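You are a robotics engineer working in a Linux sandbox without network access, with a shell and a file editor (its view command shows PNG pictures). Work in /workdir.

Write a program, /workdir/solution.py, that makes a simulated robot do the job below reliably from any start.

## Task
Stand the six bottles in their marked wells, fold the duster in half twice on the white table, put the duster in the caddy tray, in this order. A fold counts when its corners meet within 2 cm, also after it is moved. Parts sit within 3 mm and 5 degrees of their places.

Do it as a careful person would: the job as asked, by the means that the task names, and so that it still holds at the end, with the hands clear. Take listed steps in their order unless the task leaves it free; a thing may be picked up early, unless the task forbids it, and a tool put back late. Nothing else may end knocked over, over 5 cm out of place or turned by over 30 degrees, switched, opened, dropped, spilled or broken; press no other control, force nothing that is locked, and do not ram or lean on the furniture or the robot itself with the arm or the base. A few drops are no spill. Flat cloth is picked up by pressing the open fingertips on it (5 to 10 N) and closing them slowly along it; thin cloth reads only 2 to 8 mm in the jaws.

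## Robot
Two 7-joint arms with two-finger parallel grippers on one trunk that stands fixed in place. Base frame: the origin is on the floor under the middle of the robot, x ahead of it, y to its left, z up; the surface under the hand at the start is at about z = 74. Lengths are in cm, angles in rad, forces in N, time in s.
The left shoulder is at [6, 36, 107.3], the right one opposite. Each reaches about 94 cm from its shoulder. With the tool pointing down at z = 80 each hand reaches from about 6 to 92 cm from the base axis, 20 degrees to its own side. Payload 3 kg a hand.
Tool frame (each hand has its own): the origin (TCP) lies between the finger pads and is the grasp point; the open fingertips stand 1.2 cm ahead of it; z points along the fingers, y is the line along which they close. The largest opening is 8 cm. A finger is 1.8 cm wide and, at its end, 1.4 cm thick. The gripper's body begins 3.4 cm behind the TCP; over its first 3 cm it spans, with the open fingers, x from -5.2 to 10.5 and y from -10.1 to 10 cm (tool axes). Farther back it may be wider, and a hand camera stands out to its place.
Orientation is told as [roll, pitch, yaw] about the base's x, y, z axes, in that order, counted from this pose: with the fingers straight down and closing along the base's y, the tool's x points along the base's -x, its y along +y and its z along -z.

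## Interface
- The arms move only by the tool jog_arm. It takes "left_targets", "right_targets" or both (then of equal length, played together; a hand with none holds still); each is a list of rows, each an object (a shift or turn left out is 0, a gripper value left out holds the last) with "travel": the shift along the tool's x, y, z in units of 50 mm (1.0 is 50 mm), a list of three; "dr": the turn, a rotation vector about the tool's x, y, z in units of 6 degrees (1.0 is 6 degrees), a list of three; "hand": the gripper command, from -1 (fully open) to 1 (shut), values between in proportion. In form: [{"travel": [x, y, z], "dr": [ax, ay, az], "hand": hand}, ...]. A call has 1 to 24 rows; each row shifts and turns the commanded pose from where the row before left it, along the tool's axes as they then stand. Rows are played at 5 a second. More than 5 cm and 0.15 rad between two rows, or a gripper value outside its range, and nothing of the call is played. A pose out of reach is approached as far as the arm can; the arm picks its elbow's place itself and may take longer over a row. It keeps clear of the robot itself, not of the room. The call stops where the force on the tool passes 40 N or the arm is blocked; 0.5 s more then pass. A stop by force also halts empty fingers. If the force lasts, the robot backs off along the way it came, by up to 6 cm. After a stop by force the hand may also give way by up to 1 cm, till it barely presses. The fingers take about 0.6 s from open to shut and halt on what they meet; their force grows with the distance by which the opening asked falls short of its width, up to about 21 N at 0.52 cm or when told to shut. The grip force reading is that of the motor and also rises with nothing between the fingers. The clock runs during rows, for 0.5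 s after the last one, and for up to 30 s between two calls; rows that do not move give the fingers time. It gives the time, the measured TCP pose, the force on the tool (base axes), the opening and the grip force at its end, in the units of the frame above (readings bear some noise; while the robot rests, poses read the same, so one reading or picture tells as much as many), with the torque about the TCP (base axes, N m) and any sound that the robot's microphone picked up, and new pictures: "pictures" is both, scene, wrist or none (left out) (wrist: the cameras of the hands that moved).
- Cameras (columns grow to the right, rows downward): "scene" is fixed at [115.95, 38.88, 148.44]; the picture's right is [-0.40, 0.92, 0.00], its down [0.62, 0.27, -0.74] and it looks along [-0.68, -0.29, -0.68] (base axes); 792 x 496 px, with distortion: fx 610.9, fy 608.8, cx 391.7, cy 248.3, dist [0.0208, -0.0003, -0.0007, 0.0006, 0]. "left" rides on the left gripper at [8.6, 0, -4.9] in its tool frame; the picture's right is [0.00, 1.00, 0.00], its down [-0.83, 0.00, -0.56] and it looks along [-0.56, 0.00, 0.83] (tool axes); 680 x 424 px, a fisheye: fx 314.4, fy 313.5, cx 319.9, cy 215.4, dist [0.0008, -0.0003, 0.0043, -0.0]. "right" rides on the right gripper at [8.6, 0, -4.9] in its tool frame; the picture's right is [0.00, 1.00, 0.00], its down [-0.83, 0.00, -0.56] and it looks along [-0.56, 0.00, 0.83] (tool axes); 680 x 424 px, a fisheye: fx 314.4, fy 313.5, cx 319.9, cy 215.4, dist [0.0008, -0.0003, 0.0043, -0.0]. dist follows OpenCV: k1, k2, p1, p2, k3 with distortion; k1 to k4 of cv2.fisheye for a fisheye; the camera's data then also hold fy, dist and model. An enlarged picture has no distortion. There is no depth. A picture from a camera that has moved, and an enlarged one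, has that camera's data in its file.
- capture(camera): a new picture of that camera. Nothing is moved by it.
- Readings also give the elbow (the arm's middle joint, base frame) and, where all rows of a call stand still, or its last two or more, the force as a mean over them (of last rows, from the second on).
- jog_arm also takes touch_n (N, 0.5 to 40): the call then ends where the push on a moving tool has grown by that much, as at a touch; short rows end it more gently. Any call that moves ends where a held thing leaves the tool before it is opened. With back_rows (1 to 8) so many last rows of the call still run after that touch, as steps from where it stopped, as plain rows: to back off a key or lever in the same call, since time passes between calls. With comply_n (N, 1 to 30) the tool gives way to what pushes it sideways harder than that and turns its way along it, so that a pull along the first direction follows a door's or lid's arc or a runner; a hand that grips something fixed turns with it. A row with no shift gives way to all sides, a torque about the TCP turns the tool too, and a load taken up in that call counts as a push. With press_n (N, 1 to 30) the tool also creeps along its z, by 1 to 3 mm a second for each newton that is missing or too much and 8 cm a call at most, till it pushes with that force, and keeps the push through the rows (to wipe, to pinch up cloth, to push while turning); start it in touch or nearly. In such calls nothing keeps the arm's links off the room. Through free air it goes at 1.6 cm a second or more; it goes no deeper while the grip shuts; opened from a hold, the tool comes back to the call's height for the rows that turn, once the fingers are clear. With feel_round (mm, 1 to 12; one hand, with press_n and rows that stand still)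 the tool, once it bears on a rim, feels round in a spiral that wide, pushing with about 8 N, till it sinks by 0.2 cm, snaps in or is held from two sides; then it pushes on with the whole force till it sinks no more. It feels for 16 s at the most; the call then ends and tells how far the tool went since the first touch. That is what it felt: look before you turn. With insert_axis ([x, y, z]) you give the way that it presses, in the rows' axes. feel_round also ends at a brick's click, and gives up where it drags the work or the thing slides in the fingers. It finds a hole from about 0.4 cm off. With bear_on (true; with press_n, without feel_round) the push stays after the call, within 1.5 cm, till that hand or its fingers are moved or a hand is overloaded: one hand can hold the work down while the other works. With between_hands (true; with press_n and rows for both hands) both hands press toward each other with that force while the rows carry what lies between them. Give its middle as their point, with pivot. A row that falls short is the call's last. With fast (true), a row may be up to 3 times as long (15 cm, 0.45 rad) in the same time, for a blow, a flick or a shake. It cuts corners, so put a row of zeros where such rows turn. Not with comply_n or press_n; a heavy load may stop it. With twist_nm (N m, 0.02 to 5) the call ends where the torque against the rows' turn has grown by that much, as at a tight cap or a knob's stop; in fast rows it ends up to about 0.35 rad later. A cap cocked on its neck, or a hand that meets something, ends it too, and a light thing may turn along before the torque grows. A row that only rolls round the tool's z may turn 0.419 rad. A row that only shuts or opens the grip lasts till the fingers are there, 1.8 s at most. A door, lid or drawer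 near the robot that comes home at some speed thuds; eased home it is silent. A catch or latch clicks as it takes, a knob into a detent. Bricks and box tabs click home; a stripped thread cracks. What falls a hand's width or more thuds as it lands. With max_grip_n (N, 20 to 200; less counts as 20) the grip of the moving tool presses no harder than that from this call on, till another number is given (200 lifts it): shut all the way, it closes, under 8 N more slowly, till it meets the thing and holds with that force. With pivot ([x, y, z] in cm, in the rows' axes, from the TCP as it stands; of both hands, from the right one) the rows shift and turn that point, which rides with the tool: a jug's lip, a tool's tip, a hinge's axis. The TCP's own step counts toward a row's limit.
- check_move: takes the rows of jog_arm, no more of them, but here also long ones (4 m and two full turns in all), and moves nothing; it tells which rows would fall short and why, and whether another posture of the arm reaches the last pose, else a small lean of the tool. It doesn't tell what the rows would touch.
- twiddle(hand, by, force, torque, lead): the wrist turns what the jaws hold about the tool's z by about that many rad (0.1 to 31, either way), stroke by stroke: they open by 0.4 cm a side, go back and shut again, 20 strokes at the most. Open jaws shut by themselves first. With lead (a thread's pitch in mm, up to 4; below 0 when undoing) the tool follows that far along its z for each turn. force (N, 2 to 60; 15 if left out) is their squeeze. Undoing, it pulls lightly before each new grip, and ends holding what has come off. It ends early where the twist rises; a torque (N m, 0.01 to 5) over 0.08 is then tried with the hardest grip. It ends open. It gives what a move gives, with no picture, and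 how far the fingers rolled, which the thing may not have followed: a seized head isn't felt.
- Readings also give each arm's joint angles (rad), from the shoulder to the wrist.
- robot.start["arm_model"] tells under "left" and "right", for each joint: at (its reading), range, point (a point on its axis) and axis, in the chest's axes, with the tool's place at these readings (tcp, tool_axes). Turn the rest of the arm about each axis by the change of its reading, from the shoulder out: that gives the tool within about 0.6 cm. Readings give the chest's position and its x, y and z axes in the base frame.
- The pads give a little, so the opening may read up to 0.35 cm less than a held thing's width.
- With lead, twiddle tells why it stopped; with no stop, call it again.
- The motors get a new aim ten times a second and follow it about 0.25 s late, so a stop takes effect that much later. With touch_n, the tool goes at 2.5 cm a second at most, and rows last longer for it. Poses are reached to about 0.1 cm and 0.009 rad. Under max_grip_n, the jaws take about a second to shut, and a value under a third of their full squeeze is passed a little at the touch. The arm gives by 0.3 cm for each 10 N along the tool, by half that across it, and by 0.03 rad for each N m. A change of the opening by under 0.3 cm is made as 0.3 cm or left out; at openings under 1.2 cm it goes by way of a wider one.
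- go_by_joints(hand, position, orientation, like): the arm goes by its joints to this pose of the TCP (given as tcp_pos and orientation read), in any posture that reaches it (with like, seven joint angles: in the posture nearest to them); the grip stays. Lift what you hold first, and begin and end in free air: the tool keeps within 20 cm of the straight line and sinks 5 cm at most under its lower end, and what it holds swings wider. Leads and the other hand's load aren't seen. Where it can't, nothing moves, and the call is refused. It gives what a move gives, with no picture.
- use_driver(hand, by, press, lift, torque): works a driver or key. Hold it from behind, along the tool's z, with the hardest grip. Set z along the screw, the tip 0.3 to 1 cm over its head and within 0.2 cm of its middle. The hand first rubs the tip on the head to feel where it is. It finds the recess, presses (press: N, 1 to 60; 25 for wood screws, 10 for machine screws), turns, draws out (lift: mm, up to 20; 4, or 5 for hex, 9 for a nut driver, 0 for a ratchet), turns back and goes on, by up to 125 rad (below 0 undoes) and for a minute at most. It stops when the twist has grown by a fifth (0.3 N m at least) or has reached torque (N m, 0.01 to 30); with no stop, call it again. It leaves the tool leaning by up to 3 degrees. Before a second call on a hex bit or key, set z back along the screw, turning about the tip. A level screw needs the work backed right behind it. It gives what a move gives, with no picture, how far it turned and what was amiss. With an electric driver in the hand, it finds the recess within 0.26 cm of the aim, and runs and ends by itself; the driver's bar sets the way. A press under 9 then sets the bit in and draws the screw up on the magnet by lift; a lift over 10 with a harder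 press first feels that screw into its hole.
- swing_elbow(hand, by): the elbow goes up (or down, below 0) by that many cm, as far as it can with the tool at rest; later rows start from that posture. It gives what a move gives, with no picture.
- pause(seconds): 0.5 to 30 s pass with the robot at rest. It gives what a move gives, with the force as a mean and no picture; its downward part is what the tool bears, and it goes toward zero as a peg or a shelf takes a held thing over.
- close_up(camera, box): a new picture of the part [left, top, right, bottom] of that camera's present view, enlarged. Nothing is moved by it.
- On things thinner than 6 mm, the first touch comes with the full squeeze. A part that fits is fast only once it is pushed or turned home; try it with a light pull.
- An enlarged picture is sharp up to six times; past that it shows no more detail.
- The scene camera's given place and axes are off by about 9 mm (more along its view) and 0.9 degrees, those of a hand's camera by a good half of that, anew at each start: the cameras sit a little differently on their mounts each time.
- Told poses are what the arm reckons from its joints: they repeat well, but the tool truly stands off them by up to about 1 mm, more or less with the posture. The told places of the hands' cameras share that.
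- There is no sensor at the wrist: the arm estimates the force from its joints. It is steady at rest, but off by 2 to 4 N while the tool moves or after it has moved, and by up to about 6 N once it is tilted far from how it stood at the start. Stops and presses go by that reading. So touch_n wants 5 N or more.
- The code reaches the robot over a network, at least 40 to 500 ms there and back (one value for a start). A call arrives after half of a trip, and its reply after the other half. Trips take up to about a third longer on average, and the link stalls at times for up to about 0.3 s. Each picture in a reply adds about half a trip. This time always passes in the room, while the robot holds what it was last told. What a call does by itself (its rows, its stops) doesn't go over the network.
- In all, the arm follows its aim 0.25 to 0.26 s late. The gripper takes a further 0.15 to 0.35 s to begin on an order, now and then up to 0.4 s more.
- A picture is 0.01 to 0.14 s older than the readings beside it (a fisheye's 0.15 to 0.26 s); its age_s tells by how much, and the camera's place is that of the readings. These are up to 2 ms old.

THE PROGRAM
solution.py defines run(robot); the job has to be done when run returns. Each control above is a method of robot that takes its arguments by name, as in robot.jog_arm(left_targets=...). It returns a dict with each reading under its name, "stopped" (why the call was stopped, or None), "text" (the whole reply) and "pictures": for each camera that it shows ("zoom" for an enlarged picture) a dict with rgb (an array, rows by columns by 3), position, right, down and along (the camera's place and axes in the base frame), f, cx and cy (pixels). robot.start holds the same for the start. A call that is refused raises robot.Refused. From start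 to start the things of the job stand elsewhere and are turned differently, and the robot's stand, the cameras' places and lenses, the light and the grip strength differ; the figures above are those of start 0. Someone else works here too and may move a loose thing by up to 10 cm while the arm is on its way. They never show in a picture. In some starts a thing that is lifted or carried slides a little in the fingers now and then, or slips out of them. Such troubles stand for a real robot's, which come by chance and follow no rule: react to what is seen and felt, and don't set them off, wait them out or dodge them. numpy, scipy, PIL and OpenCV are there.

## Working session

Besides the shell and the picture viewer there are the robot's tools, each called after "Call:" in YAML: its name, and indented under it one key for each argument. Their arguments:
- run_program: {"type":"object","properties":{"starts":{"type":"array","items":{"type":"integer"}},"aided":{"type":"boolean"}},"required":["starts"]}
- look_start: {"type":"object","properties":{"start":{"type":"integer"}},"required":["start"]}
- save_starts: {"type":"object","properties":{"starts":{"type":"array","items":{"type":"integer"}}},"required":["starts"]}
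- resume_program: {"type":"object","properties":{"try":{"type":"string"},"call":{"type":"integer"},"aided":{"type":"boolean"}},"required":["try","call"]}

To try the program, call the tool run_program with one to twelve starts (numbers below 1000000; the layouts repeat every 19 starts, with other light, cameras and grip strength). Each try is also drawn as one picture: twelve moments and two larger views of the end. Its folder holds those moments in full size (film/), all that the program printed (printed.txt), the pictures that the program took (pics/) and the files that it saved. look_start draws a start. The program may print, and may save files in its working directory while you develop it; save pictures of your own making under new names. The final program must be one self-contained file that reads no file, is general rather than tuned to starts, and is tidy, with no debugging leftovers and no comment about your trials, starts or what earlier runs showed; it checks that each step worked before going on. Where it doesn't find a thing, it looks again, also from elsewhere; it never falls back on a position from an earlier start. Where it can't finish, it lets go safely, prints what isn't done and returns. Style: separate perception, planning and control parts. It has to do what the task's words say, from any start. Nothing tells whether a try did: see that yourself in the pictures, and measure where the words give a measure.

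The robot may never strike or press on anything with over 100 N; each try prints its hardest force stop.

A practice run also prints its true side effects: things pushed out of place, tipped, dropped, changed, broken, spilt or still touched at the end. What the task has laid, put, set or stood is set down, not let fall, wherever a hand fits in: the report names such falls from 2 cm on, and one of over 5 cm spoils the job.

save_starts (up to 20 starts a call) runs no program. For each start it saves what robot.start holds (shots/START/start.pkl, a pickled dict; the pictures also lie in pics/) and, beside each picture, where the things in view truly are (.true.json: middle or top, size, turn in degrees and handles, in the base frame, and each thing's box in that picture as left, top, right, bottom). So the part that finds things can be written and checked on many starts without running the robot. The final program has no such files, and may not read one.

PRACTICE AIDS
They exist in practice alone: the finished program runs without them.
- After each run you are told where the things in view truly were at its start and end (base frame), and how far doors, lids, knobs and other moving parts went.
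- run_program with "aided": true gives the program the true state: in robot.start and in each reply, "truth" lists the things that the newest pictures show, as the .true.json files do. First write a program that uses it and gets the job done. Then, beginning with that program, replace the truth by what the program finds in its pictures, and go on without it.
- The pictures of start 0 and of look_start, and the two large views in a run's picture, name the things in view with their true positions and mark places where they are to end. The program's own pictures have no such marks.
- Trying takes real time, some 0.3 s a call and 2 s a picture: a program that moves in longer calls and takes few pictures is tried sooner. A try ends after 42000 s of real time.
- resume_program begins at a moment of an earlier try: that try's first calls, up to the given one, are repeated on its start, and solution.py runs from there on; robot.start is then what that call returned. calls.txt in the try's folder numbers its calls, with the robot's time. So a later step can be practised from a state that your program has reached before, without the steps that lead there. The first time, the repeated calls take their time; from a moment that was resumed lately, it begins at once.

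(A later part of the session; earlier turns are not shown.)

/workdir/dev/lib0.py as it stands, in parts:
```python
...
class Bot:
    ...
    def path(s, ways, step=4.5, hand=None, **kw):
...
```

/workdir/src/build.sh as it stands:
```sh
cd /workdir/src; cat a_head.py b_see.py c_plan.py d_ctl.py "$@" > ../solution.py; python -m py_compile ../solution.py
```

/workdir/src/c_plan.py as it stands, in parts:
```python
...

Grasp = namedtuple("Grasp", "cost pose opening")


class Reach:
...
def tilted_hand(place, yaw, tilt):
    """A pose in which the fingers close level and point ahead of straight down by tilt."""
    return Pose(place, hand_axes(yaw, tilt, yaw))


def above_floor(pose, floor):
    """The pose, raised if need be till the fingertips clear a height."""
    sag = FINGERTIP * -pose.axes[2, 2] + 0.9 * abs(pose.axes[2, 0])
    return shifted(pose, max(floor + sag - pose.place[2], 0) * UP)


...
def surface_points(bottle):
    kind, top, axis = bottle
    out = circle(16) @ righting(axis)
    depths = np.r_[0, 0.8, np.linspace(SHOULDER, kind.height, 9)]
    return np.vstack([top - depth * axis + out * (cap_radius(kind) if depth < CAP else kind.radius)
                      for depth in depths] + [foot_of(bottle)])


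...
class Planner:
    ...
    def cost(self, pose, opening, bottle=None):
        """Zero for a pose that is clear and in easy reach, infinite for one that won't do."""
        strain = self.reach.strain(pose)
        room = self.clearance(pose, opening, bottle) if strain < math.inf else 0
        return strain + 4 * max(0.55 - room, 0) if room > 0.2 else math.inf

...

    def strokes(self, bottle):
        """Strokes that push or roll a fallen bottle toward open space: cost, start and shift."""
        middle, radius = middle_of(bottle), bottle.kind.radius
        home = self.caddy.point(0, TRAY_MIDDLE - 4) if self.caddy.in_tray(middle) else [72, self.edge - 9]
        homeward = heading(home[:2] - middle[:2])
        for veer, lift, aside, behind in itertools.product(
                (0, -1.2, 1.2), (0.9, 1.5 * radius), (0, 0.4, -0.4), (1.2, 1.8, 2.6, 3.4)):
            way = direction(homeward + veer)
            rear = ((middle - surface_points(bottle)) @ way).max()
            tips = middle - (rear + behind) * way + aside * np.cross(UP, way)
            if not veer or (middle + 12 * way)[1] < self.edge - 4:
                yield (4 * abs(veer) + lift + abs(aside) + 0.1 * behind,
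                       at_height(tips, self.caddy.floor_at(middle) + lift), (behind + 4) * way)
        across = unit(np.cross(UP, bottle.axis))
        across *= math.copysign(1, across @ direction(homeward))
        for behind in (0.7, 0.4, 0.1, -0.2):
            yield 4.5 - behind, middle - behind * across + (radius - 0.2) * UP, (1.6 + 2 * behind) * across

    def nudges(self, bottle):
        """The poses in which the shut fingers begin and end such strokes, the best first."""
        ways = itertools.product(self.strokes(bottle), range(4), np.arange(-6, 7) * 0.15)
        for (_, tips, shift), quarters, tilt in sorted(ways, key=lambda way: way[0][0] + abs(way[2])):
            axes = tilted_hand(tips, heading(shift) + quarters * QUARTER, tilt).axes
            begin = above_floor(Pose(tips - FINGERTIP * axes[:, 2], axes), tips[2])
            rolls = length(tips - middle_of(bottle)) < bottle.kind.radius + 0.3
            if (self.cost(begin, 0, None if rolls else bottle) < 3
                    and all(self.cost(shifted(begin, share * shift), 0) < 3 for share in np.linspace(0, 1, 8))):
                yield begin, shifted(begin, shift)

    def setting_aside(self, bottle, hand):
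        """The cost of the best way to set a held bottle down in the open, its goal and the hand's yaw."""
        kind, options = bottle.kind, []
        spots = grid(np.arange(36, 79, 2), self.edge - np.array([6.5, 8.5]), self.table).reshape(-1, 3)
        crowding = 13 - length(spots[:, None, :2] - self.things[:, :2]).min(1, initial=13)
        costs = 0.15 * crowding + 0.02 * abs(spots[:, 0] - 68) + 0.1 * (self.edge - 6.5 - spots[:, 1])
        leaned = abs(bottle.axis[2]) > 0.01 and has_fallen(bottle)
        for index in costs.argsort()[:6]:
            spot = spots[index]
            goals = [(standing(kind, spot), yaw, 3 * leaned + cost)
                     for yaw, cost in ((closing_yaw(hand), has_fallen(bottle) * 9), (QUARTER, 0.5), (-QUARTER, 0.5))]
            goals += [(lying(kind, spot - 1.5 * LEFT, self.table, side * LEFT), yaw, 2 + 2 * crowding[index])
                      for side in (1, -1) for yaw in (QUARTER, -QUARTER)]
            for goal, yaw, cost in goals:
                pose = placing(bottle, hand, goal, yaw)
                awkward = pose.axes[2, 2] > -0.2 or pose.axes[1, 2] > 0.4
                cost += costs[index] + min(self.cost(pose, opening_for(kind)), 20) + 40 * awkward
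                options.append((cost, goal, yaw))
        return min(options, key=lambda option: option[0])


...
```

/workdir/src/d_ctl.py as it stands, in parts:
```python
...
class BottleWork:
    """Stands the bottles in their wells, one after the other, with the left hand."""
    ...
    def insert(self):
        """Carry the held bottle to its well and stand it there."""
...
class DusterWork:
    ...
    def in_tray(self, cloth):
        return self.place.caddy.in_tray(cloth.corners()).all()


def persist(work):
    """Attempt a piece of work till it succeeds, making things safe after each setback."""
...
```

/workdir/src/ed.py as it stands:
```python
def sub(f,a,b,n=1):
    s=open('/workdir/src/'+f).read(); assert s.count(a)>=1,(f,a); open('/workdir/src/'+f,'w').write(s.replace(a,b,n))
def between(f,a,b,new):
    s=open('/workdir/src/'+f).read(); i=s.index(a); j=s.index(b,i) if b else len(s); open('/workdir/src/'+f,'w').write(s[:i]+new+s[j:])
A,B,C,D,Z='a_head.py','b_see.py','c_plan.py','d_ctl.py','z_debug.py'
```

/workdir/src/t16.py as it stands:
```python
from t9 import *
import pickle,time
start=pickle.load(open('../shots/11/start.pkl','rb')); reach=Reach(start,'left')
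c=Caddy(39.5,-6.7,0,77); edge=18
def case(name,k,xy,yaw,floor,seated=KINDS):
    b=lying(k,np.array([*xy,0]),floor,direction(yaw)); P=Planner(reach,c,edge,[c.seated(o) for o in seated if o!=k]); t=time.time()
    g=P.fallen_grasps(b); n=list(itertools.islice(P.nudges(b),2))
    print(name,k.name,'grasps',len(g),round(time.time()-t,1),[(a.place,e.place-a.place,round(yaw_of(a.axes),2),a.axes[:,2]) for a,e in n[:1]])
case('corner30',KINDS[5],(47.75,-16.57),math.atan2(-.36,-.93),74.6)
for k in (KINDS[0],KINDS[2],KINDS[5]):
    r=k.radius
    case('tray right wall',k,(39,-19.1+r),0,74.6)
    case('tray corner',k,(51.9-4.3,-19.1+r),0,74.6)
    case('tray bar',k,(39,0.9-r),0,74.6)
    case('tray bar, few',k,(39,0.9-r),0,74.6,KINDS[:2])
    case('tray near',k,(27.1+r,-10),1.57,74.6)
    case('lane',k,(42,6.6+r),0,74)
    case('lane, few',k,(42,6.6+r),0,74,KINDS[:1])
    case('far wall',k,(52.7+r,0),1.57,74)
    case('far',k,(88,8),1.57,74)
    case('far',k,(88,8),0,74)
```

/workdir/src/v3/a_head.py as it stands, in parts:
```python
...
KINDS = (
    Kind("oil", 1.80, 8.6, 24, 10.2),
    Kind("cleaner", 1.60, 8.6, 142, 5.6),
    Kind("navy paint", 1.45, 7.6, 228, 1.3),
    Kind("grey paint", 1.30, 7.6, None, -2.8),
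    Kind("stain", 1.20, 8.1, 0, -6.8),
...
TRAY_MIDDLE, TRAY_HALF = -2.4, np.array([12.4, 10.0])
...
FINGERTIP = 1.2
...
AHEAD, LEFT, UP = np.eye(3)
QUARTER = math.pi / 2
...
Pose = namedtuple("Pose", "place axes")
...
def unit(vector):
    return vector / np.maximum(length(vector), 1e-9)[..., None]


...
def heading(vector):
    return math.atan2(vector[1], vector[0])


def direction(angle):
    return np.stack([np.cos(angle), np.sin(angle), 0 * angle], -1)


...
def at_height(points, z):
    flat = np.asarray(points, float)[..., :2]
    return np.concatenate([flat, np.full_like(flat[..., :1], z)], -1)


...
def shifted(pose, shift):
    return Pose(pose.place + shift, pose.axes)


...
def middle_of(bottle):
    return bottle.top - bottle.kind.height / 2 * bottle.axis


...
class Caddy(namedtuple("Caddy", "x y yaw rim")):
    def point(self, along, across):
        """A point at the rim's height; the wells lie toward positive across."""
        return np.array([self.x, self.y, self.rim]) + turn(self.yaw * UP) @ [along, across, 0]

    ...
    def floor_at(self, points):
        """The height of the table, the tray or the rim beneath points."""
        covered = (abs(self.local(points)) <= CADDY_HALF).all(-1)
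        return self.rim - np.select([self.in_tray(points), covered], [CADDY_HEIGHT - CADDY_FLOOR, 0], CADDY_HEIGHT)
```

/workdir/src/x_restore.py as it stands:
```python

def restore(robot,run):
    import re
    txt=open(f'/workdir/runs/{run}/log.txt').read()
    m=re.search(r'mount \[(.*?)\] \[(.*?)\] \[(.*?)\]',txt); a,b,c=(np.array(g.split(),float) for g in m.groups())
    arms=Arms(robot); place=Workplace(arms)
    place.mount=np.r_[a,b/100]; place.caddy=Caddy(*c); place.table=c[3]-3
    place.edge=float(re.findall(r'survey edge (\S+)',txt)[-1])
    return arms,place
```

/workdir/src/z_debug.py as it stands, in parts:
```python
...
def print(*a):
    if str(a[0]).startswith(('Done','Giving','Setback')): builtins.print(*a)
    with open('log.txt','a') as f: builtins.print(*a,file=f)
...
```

```bash
cd /workdir/src; cat > /tmp/e.py <<'E'
import sys; sys.path.insert(0,'/workdir/src')
from ed import *
between(C,'    def strokes(self, bottle):','    def setting_aside','''    def strokes(self, bottle):
        """Strokes of the fingertips that push or roll a fallen bottle toward open space."""
        middle, radius = middle_of(bottle), bottle.kind.radius
        home = self.caddy.point(0, TRAY_MIDDLE - 4) if self.caddy.in_tray(middle) else [72, self.edge - 9]
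        homeward = heading(home[:2] - middle[:2])
        for veer, lift, aside, behind in itertools.product(
                (0, -1.2, 1.2), (0.9, 1.5 * radius), (0, 0.4, -0.4), (1.2, 1.8, 2.6, 3.4)):
            way = direction(homeward + veer)
            rear = ((middle - surface_points(bottle)) @ way).max()
            tips = middle - (rear + behind) * way + aside * np.cross(UP, way)
            if not veer or (middle + 12 * way)[1] < self.edge - 4:
                yield Stroke(4 * abs(veer) + lift + abs(aside) + 0.1 * behind,
                             at_height(tips, self.caddy.floor_at(middle) + lift), (behind + 4) * way, False)
        across = unit(np.cross(UP, bottle.axis))
        across *= math.copysign(1, across @ direction(homeward))
        for behind in (0.7, 0.4, 0.1, -0.15):
            if abs(across @ direction(homeward)) > 0.3:
                yield Stroke(4.5 - behind, middle - behind * across + (radius - 0.3) * UP,
                             (1.8 + 2 * behind) * across, True)

    def nudges(self, bottle):
        """The poses in which the shut fingers begin and end such strokes, the best first."""
        ways = itertools.product(self.strokes(bottle), range(4), np.arange(-6, 7) * 0.15)
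        for stroke, quarters, tilt in sorted(ways, key=lambda way: way[0].cost + abs(way[2])):
            if stroke.rolls and tilt and quarters % 2 == 0:
                continue
            axes = tilted_hand(stroke.tips, heading(stroke.shift) + quarters * QUARTER, tilt).axes
            begin = above_floor(Pose(stroke.tips - FINGERTIP * axes[:, 2], axes), stroke.tips[2])
            poses = [shifted(begin, share * stroke.shift) for share in np.linspace(0, 1, 8)]
            if (self.cost(begin, 0, None if stroke.rolls else bottle) < 3
                    and all(self.cost(pose, 0) < 3 for pose in poses)):
                yield begin, poses[-1]

''')
sub(C,'''Grasp = namedtuple("Grasp", "cost pose opening")
''','''Grasp = namedtuple("Grasp", "cost pose opening")
Stroke = namedtuple("Stroke", "cost tips shift rolls")
''')
E
python /tmp/e.py; sh build.sh z_debug.py; python t16.py
cat > x5.py <<'E'
def _run(robot):
    arms,place=restore(robot,'039_start30'); place.seated=set(KINDS[:5])
    work=BottleWork(arms,place)
    try: persist(work); print('Done')
    except Setback as s: print('Giving up',s)
E
sh build.sh z_debug.py x_restore.py x5.py
```

```text
corner30 glue grasps 0 3.2 [(array([ 48.  , -17.22,  77.6 ]), array([-1.16,  2.98,  0.  ]), 1.94, array([ 0.,  0., -1.]))]
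tray right wall oil grasps 0 2.8 [(array([ 38.59, -20.77,  78.5 ]), array([0.61, 5.16, 0.  ]), 1.45, array([ 0.,  0., -1.]))]
tray corner oil grasps 0 1.9 [(array([ 52.54, -19.86,  78.5 ]), array([-4.62,  2.39,  0.  ]), -3.62, array([ 0.,  0., -1.]))]
tray bar oil grasps 0 9.2 [(array([32.68,  0.55, 78.8 ]), array([ 5.49, -1.88,  0.  ]), -1.9, array([ 0.18,  0.53, -0.83]))]
tray bar, few oil grasps 0 2.6 [(array([38.69,  2.26, 78.62]), array([ 0.21, -5.2 ,  0.  ]), 0.04, array([ 0.15,  0.01, -0.99]))]
tray near oil grasps 0 3.5 [(array([25.47, -9.  , 78.5 ]), array([ 4.99, -1.46,  0.  ]), -0.28, array([ 0.,  0., -1.]))]
lane oil grasps 0 1.6 [(array([34.26,  8.77, 76.37]), array([7.4 , 0.15, 0.  ]), -1.55, array([ 0.01, -0.43, -0.9 ]))]
lane, few oil grasps 0 1.0 [(array([34.27,  8.25, 76.1 ]), array([7.4 , 0.15, 0.  ]), 1.59, array([ 0.,  0., -1.]))]
far wall oil grasps 0 4.6 [(array([53.8,  0. , 78.5]), array([ 3.2, -0. ,  0. ]), -3.14, array([ 0.,  0., -1.]))]
far oil grasps 2 0.2 [(array([90.44,  7.85, 78.19]), array([-5.19,  0.32,  0.  ]), -3.2, array([ 0.68, -0.04, -0.73]))]
far oil grasps 25 0.4 [(array([89.1, 12. , 76.4]), array([-2.18, -4.72,  0.  ]), -3.57, array([ 0.51, -0.24, -0.83]))]
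tray right wall navy paint grasps 0 5.3 [(array([ 39.  , -18.35,  78.4 ]), array([0. , 3.2, 0. ]), 1.57, array([ 0.,  0., -1.]))]
tray corner navy paint grasps 0 3.2 [(array([ 47.6 , -18.35,  78.4 ]), array([0. , 3.2, 0. ]), 1.57, array([ 0.,  0., -1.]))]
tray bar navy paint grasps 0 12.0 []
tray bar, few navy paint grasps 0 4.4 [(array([38.82,  0.15, 78.52]), array([ 0. , -3.2,  0. ]), 0.0, array([ 0.15,  0.  , -0.99]))]
tray near navy paint grasps 0 6.3 [(array([ 27.85, -10.  ,  78.4 ]), array([ 3.2, -0. ,  0. ]), -0.0, array([ 0.,  0., -1.]))]
lane navy paint grasps 0 1.5 [(array([36.34,  8.39, 76.37]), array([5.8 , 0.18, 0.  ]), -1.54, array([ 0.01, -0.43, -0.9 ]))]
lane, few navy paint grasps 0 1.3 [(array([36.34,  8.39, 76.37]), array([5.8 , 0.18, 0.  ]), -1.54, array([ 0.01, -0.43, -0.9 ]))]
far wall navy paint grasps 0 5.4 [(array([55.22, -5.65, 76.37]), array([-0.56,  5.77,  0.  ]), -3.05, array([-0.43, -0.04, -0.9 ]))]
far navy paint grasps 3 0.2 [(array([90.06,  7.87, 77.67]), array([-5.19,  0.32,  0.  ]), -3.2, array([ 0.68, -0.04, -0.73]))]
far navy paint grasps 21 0.3 [(array([89.02, 11.81, 76.4 ]), array([-2.18, -4.72,  0.  ]), -3.57, array([ 0.51, -0.24, -0.83]))]
tray right wall glue grasps 0 5.0 [(array([ 39.  , -18.15,  77.6 ]), array([0., 2., 0.]), 1.57, array([ 0.,  0., -1.]))]
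tray corner glue grasps 0 3.4 [(array([ 47.6 , -18.15,  77.6 ]), array([0., 2., 0.]), 1.57, array([ 0.,  0., -1.]))]
tray bar glue grasps 0 11.2 []
tray bar, few glue grasps 0 10.6 []
tray near glue grasps 0 6.0 [(array([ 28.05, -10.  ,  77.6 ]), array([ 2., -0.,  0.]), -0.0, array([ 0.,  0., -1.]))]
lane glue grasps 0 2.1 [(array([35.82,  8.29, 76.37]), array([5.79, 0.26, 0.  ]), -1.53, array([ 0.02, -0.43, -0.9 ]))]
lane, few glue grasps 0 1.9 [(array([35.82,  8.29, 76.37]), array([5.79, 0.26, 0.  ]), -1.53, array([ 0.02, -0.43, -0.9 ]))]
far wall glue grasps 0 6.2 [(array([55.1 , -6.08, 76.39]), array([-0.51,  5.78,  0.  ]), 0.09, array([-0.68, -0.06, -0.73]))]
far glue grasps 3 0.2 [(array([89.69,  7.89, 77.07]), array([-5.19,  0.32,  0.  ]), -3.2, array([ 0.68, -0.04, -0.73]))]
far glue grasps 31 0.3 [(array([88.97, 11.71, 76.4 ]), array([-2.18, -4.72,  0.  ]), -3.57, array([ 0.51, -0.24, -0.83]))]
```

Call:
resume_program:
  try: "039_start30"
  call: 184
  aided: true

```text
start 30: the program ran to its end; ended at 685 s after 93 calls; force stops 0; side effects: none; picture: runs/040_start30/film.png
truly, at the start (base frame, cm): wood oil bottle middle [56.6, 15.1, 78.3], turned -170.0 degrees; door cleaner bottle middle [75.6, 9.4, 78.3], turned 102.0 degrees; navy paint bottle middle [40.8, 13.0, 77.8], turned 106.0 degrees; grey paint bottle middle [88.4, 8.9, 77.8], turned 64.0 degrees; cherry stain bottle middle [61.9, 11.5, 78.0], turned -32.0 degrees; wood glue bottle middle [49.0, 10.0, 78.3], turned 178.0 degrees; duster middle [73.0, -10.3, 74.1], its own corners [[89.1, 2.8, 74.1], [60.0, 5.9, 74.2], [56.6, -23.6, 74.1], [86.2, -26.7, 74.2]], 100% lying open; white table top [84.0, -16.0, 74.0], turned -180.0 degrees; caddy tray top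 [39.5, -9.1, 74.6], turned -180.0 degrees; leaflet middle [55.9, -39.7, 87.3], turned -179.0 degrees; care caddy middle [39.5, -6.7, 75.5], turned -180.0 degrees; paint sample block middle [95.7, -14.5, 74.9], turned -87.0 degrees
truly, at the end (base frame, cm): wood oil bottle middle [49.7, 3.8, 78.9], turned 79.0 degrees; door cleaner bottle middle [45.1, 3.8, 78.9], turned 101.0 degrees; navy paint bottle middle [40.8, 3.8, 78.4], turned 105.0 degrees; grey paint bottle middle [36.8, 3.8, 78.4], turned 64.0 degrees; cherry stain bottle middle [32.8, 3.9, 78.6], turned -33.0 degrees; wood glue bottle middle [28.8, 3.7, 78.9], turned 66.0 degrees; duster middle [73.0, -10.3, 74.1], its own corners [[89.1, 2.8, 74.1], [60.0, 5.9, 74.2], [56.6, -23.6, 74.1], [86.2, -26.7, 74.2]], 100% lying open; white table top [84.0, -16.0, 74.0], turned -180.0 degrees; caddy tray top [39.5, -9.1, 74.6], turned -180.0 degrees; care caddy middle [39.5, -6.7, 75.5], turned -180.0 degrees; leaflet middle [55.9, -39.7, 87.3], turned -179.0 degrees
truly, parts that move: brown mailer right inner wall turns from 90 (shut) to 0 (open) degrees: 0 at the start, 0 to 0 on the way, 0 at the end; brown mailer right wall top turns from 90 (shut) to 0 (open) degrees: 0 at the start, 0 to 0 on the way, 0 at the end; brown mailer right front ear turns from 90 (shut) to 0 (open) degrees: -0 at the start, -0 to -0 on the way, -0 at the end; brown mailer right outer wall turns from 90 (shut) to 0 (open) degrees: -0 at the start, -0 to -0 on the way, -0 at the end; brown mailer right back ear turns from 90 (shut) to 0 (open) degrees: 0 at the start, 0 to 0 on the way, 0 at the end; brown mailer front wall turns from 90 (shut) to 0 (open) degrees: 0 at the start, 0 to 0 on the way, 0 at the end
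Done
```

```bash
cd /workdir; cut -c1-200 runs/040_start30/log.txt; cd src; sh build.sh z_debug.py
```

```text
[472] wells 5 [39.61 -6.75 -0.01 77.02]
[472] survey edge 17.981596597130725 [0.911, -0.208, -0.337, 2.747, 0.213, 0.49, -1.173]
    glue [ 47.74 -16.61  75.67] [-0.93 -0.36  0.  ] err [ 0.24 -0.21 -0.03] tilt 90
[472] rescue glue None
[500] examined glue [ 47.74 -16.59  75.67] [-0.94 -0.35  0.  ] err [ 0.24 -0.19 -0.03] tilt 90
[500] rescue glue None
[500]   cannot follow [ 46.85 -14.26  77.62] 1.93 [ 0.  0. -1.]
[528] wells 5 [39.6  -6.78 -0.01 77.02]
[528] nudged True (array([ 47.99, -17.25,  77.62]), array([ 46.85, -14.26,  77.62]), -2.78, array([ 0.,  0., -1.]))
[528] rescue glue None
[542] examined glue [ 46.68 -13.93  75.67] [-0.93 -0.35  0.  ] err [ 0.18 -0.13 -0.03] tilt 90
[542] rescue glue (np.float64(2.5), array([ 45.28, -14.46,  76.12]), 0.36, array([ 0.,  0., -1.]), 3.5)
[542] nudged True (array([ 45.28, -14.46,  83.32]), array([ 45.28, -14.46,  76.12]), 0.36, array([ 0.,  0., -1.]))
[542] rescue glue (np.float64(2.5), array([ 45.28, -14.46,  76.12]), 0.36, array([ 0.,  0., -1.]), 3.5)
[565] examined glue [ 46.69 -13.94  75.67] [-0.94 -0.35  0.  ] err [ 0.19 -0.14 -0.03] tilt 90
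[565] rescue glue (np.float64(2.5), array([ 45.29, -14.47,  76.12]), 0.36, array([ 0.,  0., -1.]), 3.5)
[581] took glue [ 2.77 -0.    0.35] [-5.83 -0.    0.33] 1.95 err [ 0.19 -0.13 -0.03] tilt 90
[592]   HIT [ 0.06 -0.06  1.49]
[600] rest left [ 49.99  33.89 106.  ] [0.696, -0.375, -0.614, 2.424, -0.239, 1.047, 0.236]
[600] set aside [68.    9.98 75.07] [-0. -1. -0.]
[600] rescue glue (np.float64(0.3), array([68.  ,  8.48, 75.73]), 1.57, array([ 0.  ,  0.3 , -0.96]), 3.5)
[615] examined glue [68.03  9.84 75.07] [ 0.02 -1.    0.  ] err [ 0.23 -0.06 -0.03] tilt 90
[615] rescue glue (np.float64(0.3), array([68.06,  8.35, 75.73]), 1.59, array([-0.01,  0.3 , -0.96]), 3.5)
[630] took glue [ 2.87  0.   -0.25] [-5.35 -0.    2.29] 1.97 err [ 0.22 -0.06 -0.03] tilt 90
[641]   HIT [0.03 0.02 1.66]
[650] rest left [ 50.03  33.97 105.81] [0.663, -0.37, -0.585, 2.435, -0.236, 1.028, 0.232]
[650] set aside [68.   11.48 78.32] [0. 0. 1.]
[653] sight glue (array([68.04, 11.31, 79.82]), 'yaw', 0.0, 'z', array([ 0.,  0., -1.])) err [0.14 0.01 0.02] tilt 0
[660] took glue [ 0.08 -0.08 -2.88] [-0.06 -0.    5.72] 2.1 err [0.15 0.05 0.02] tilt 0
[667] held dtop [-0.02 -0.01 -0.03] dfoot [ 0.01 -0.03 -0.03] err [ 0.1  -0.06 -0.01] tilt 0 2.1
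[677] lowered True [-0.07 -0.07 -2.38]
[685] wells 6 [39.59 -6.8  -0.01 77.02]
Done
```

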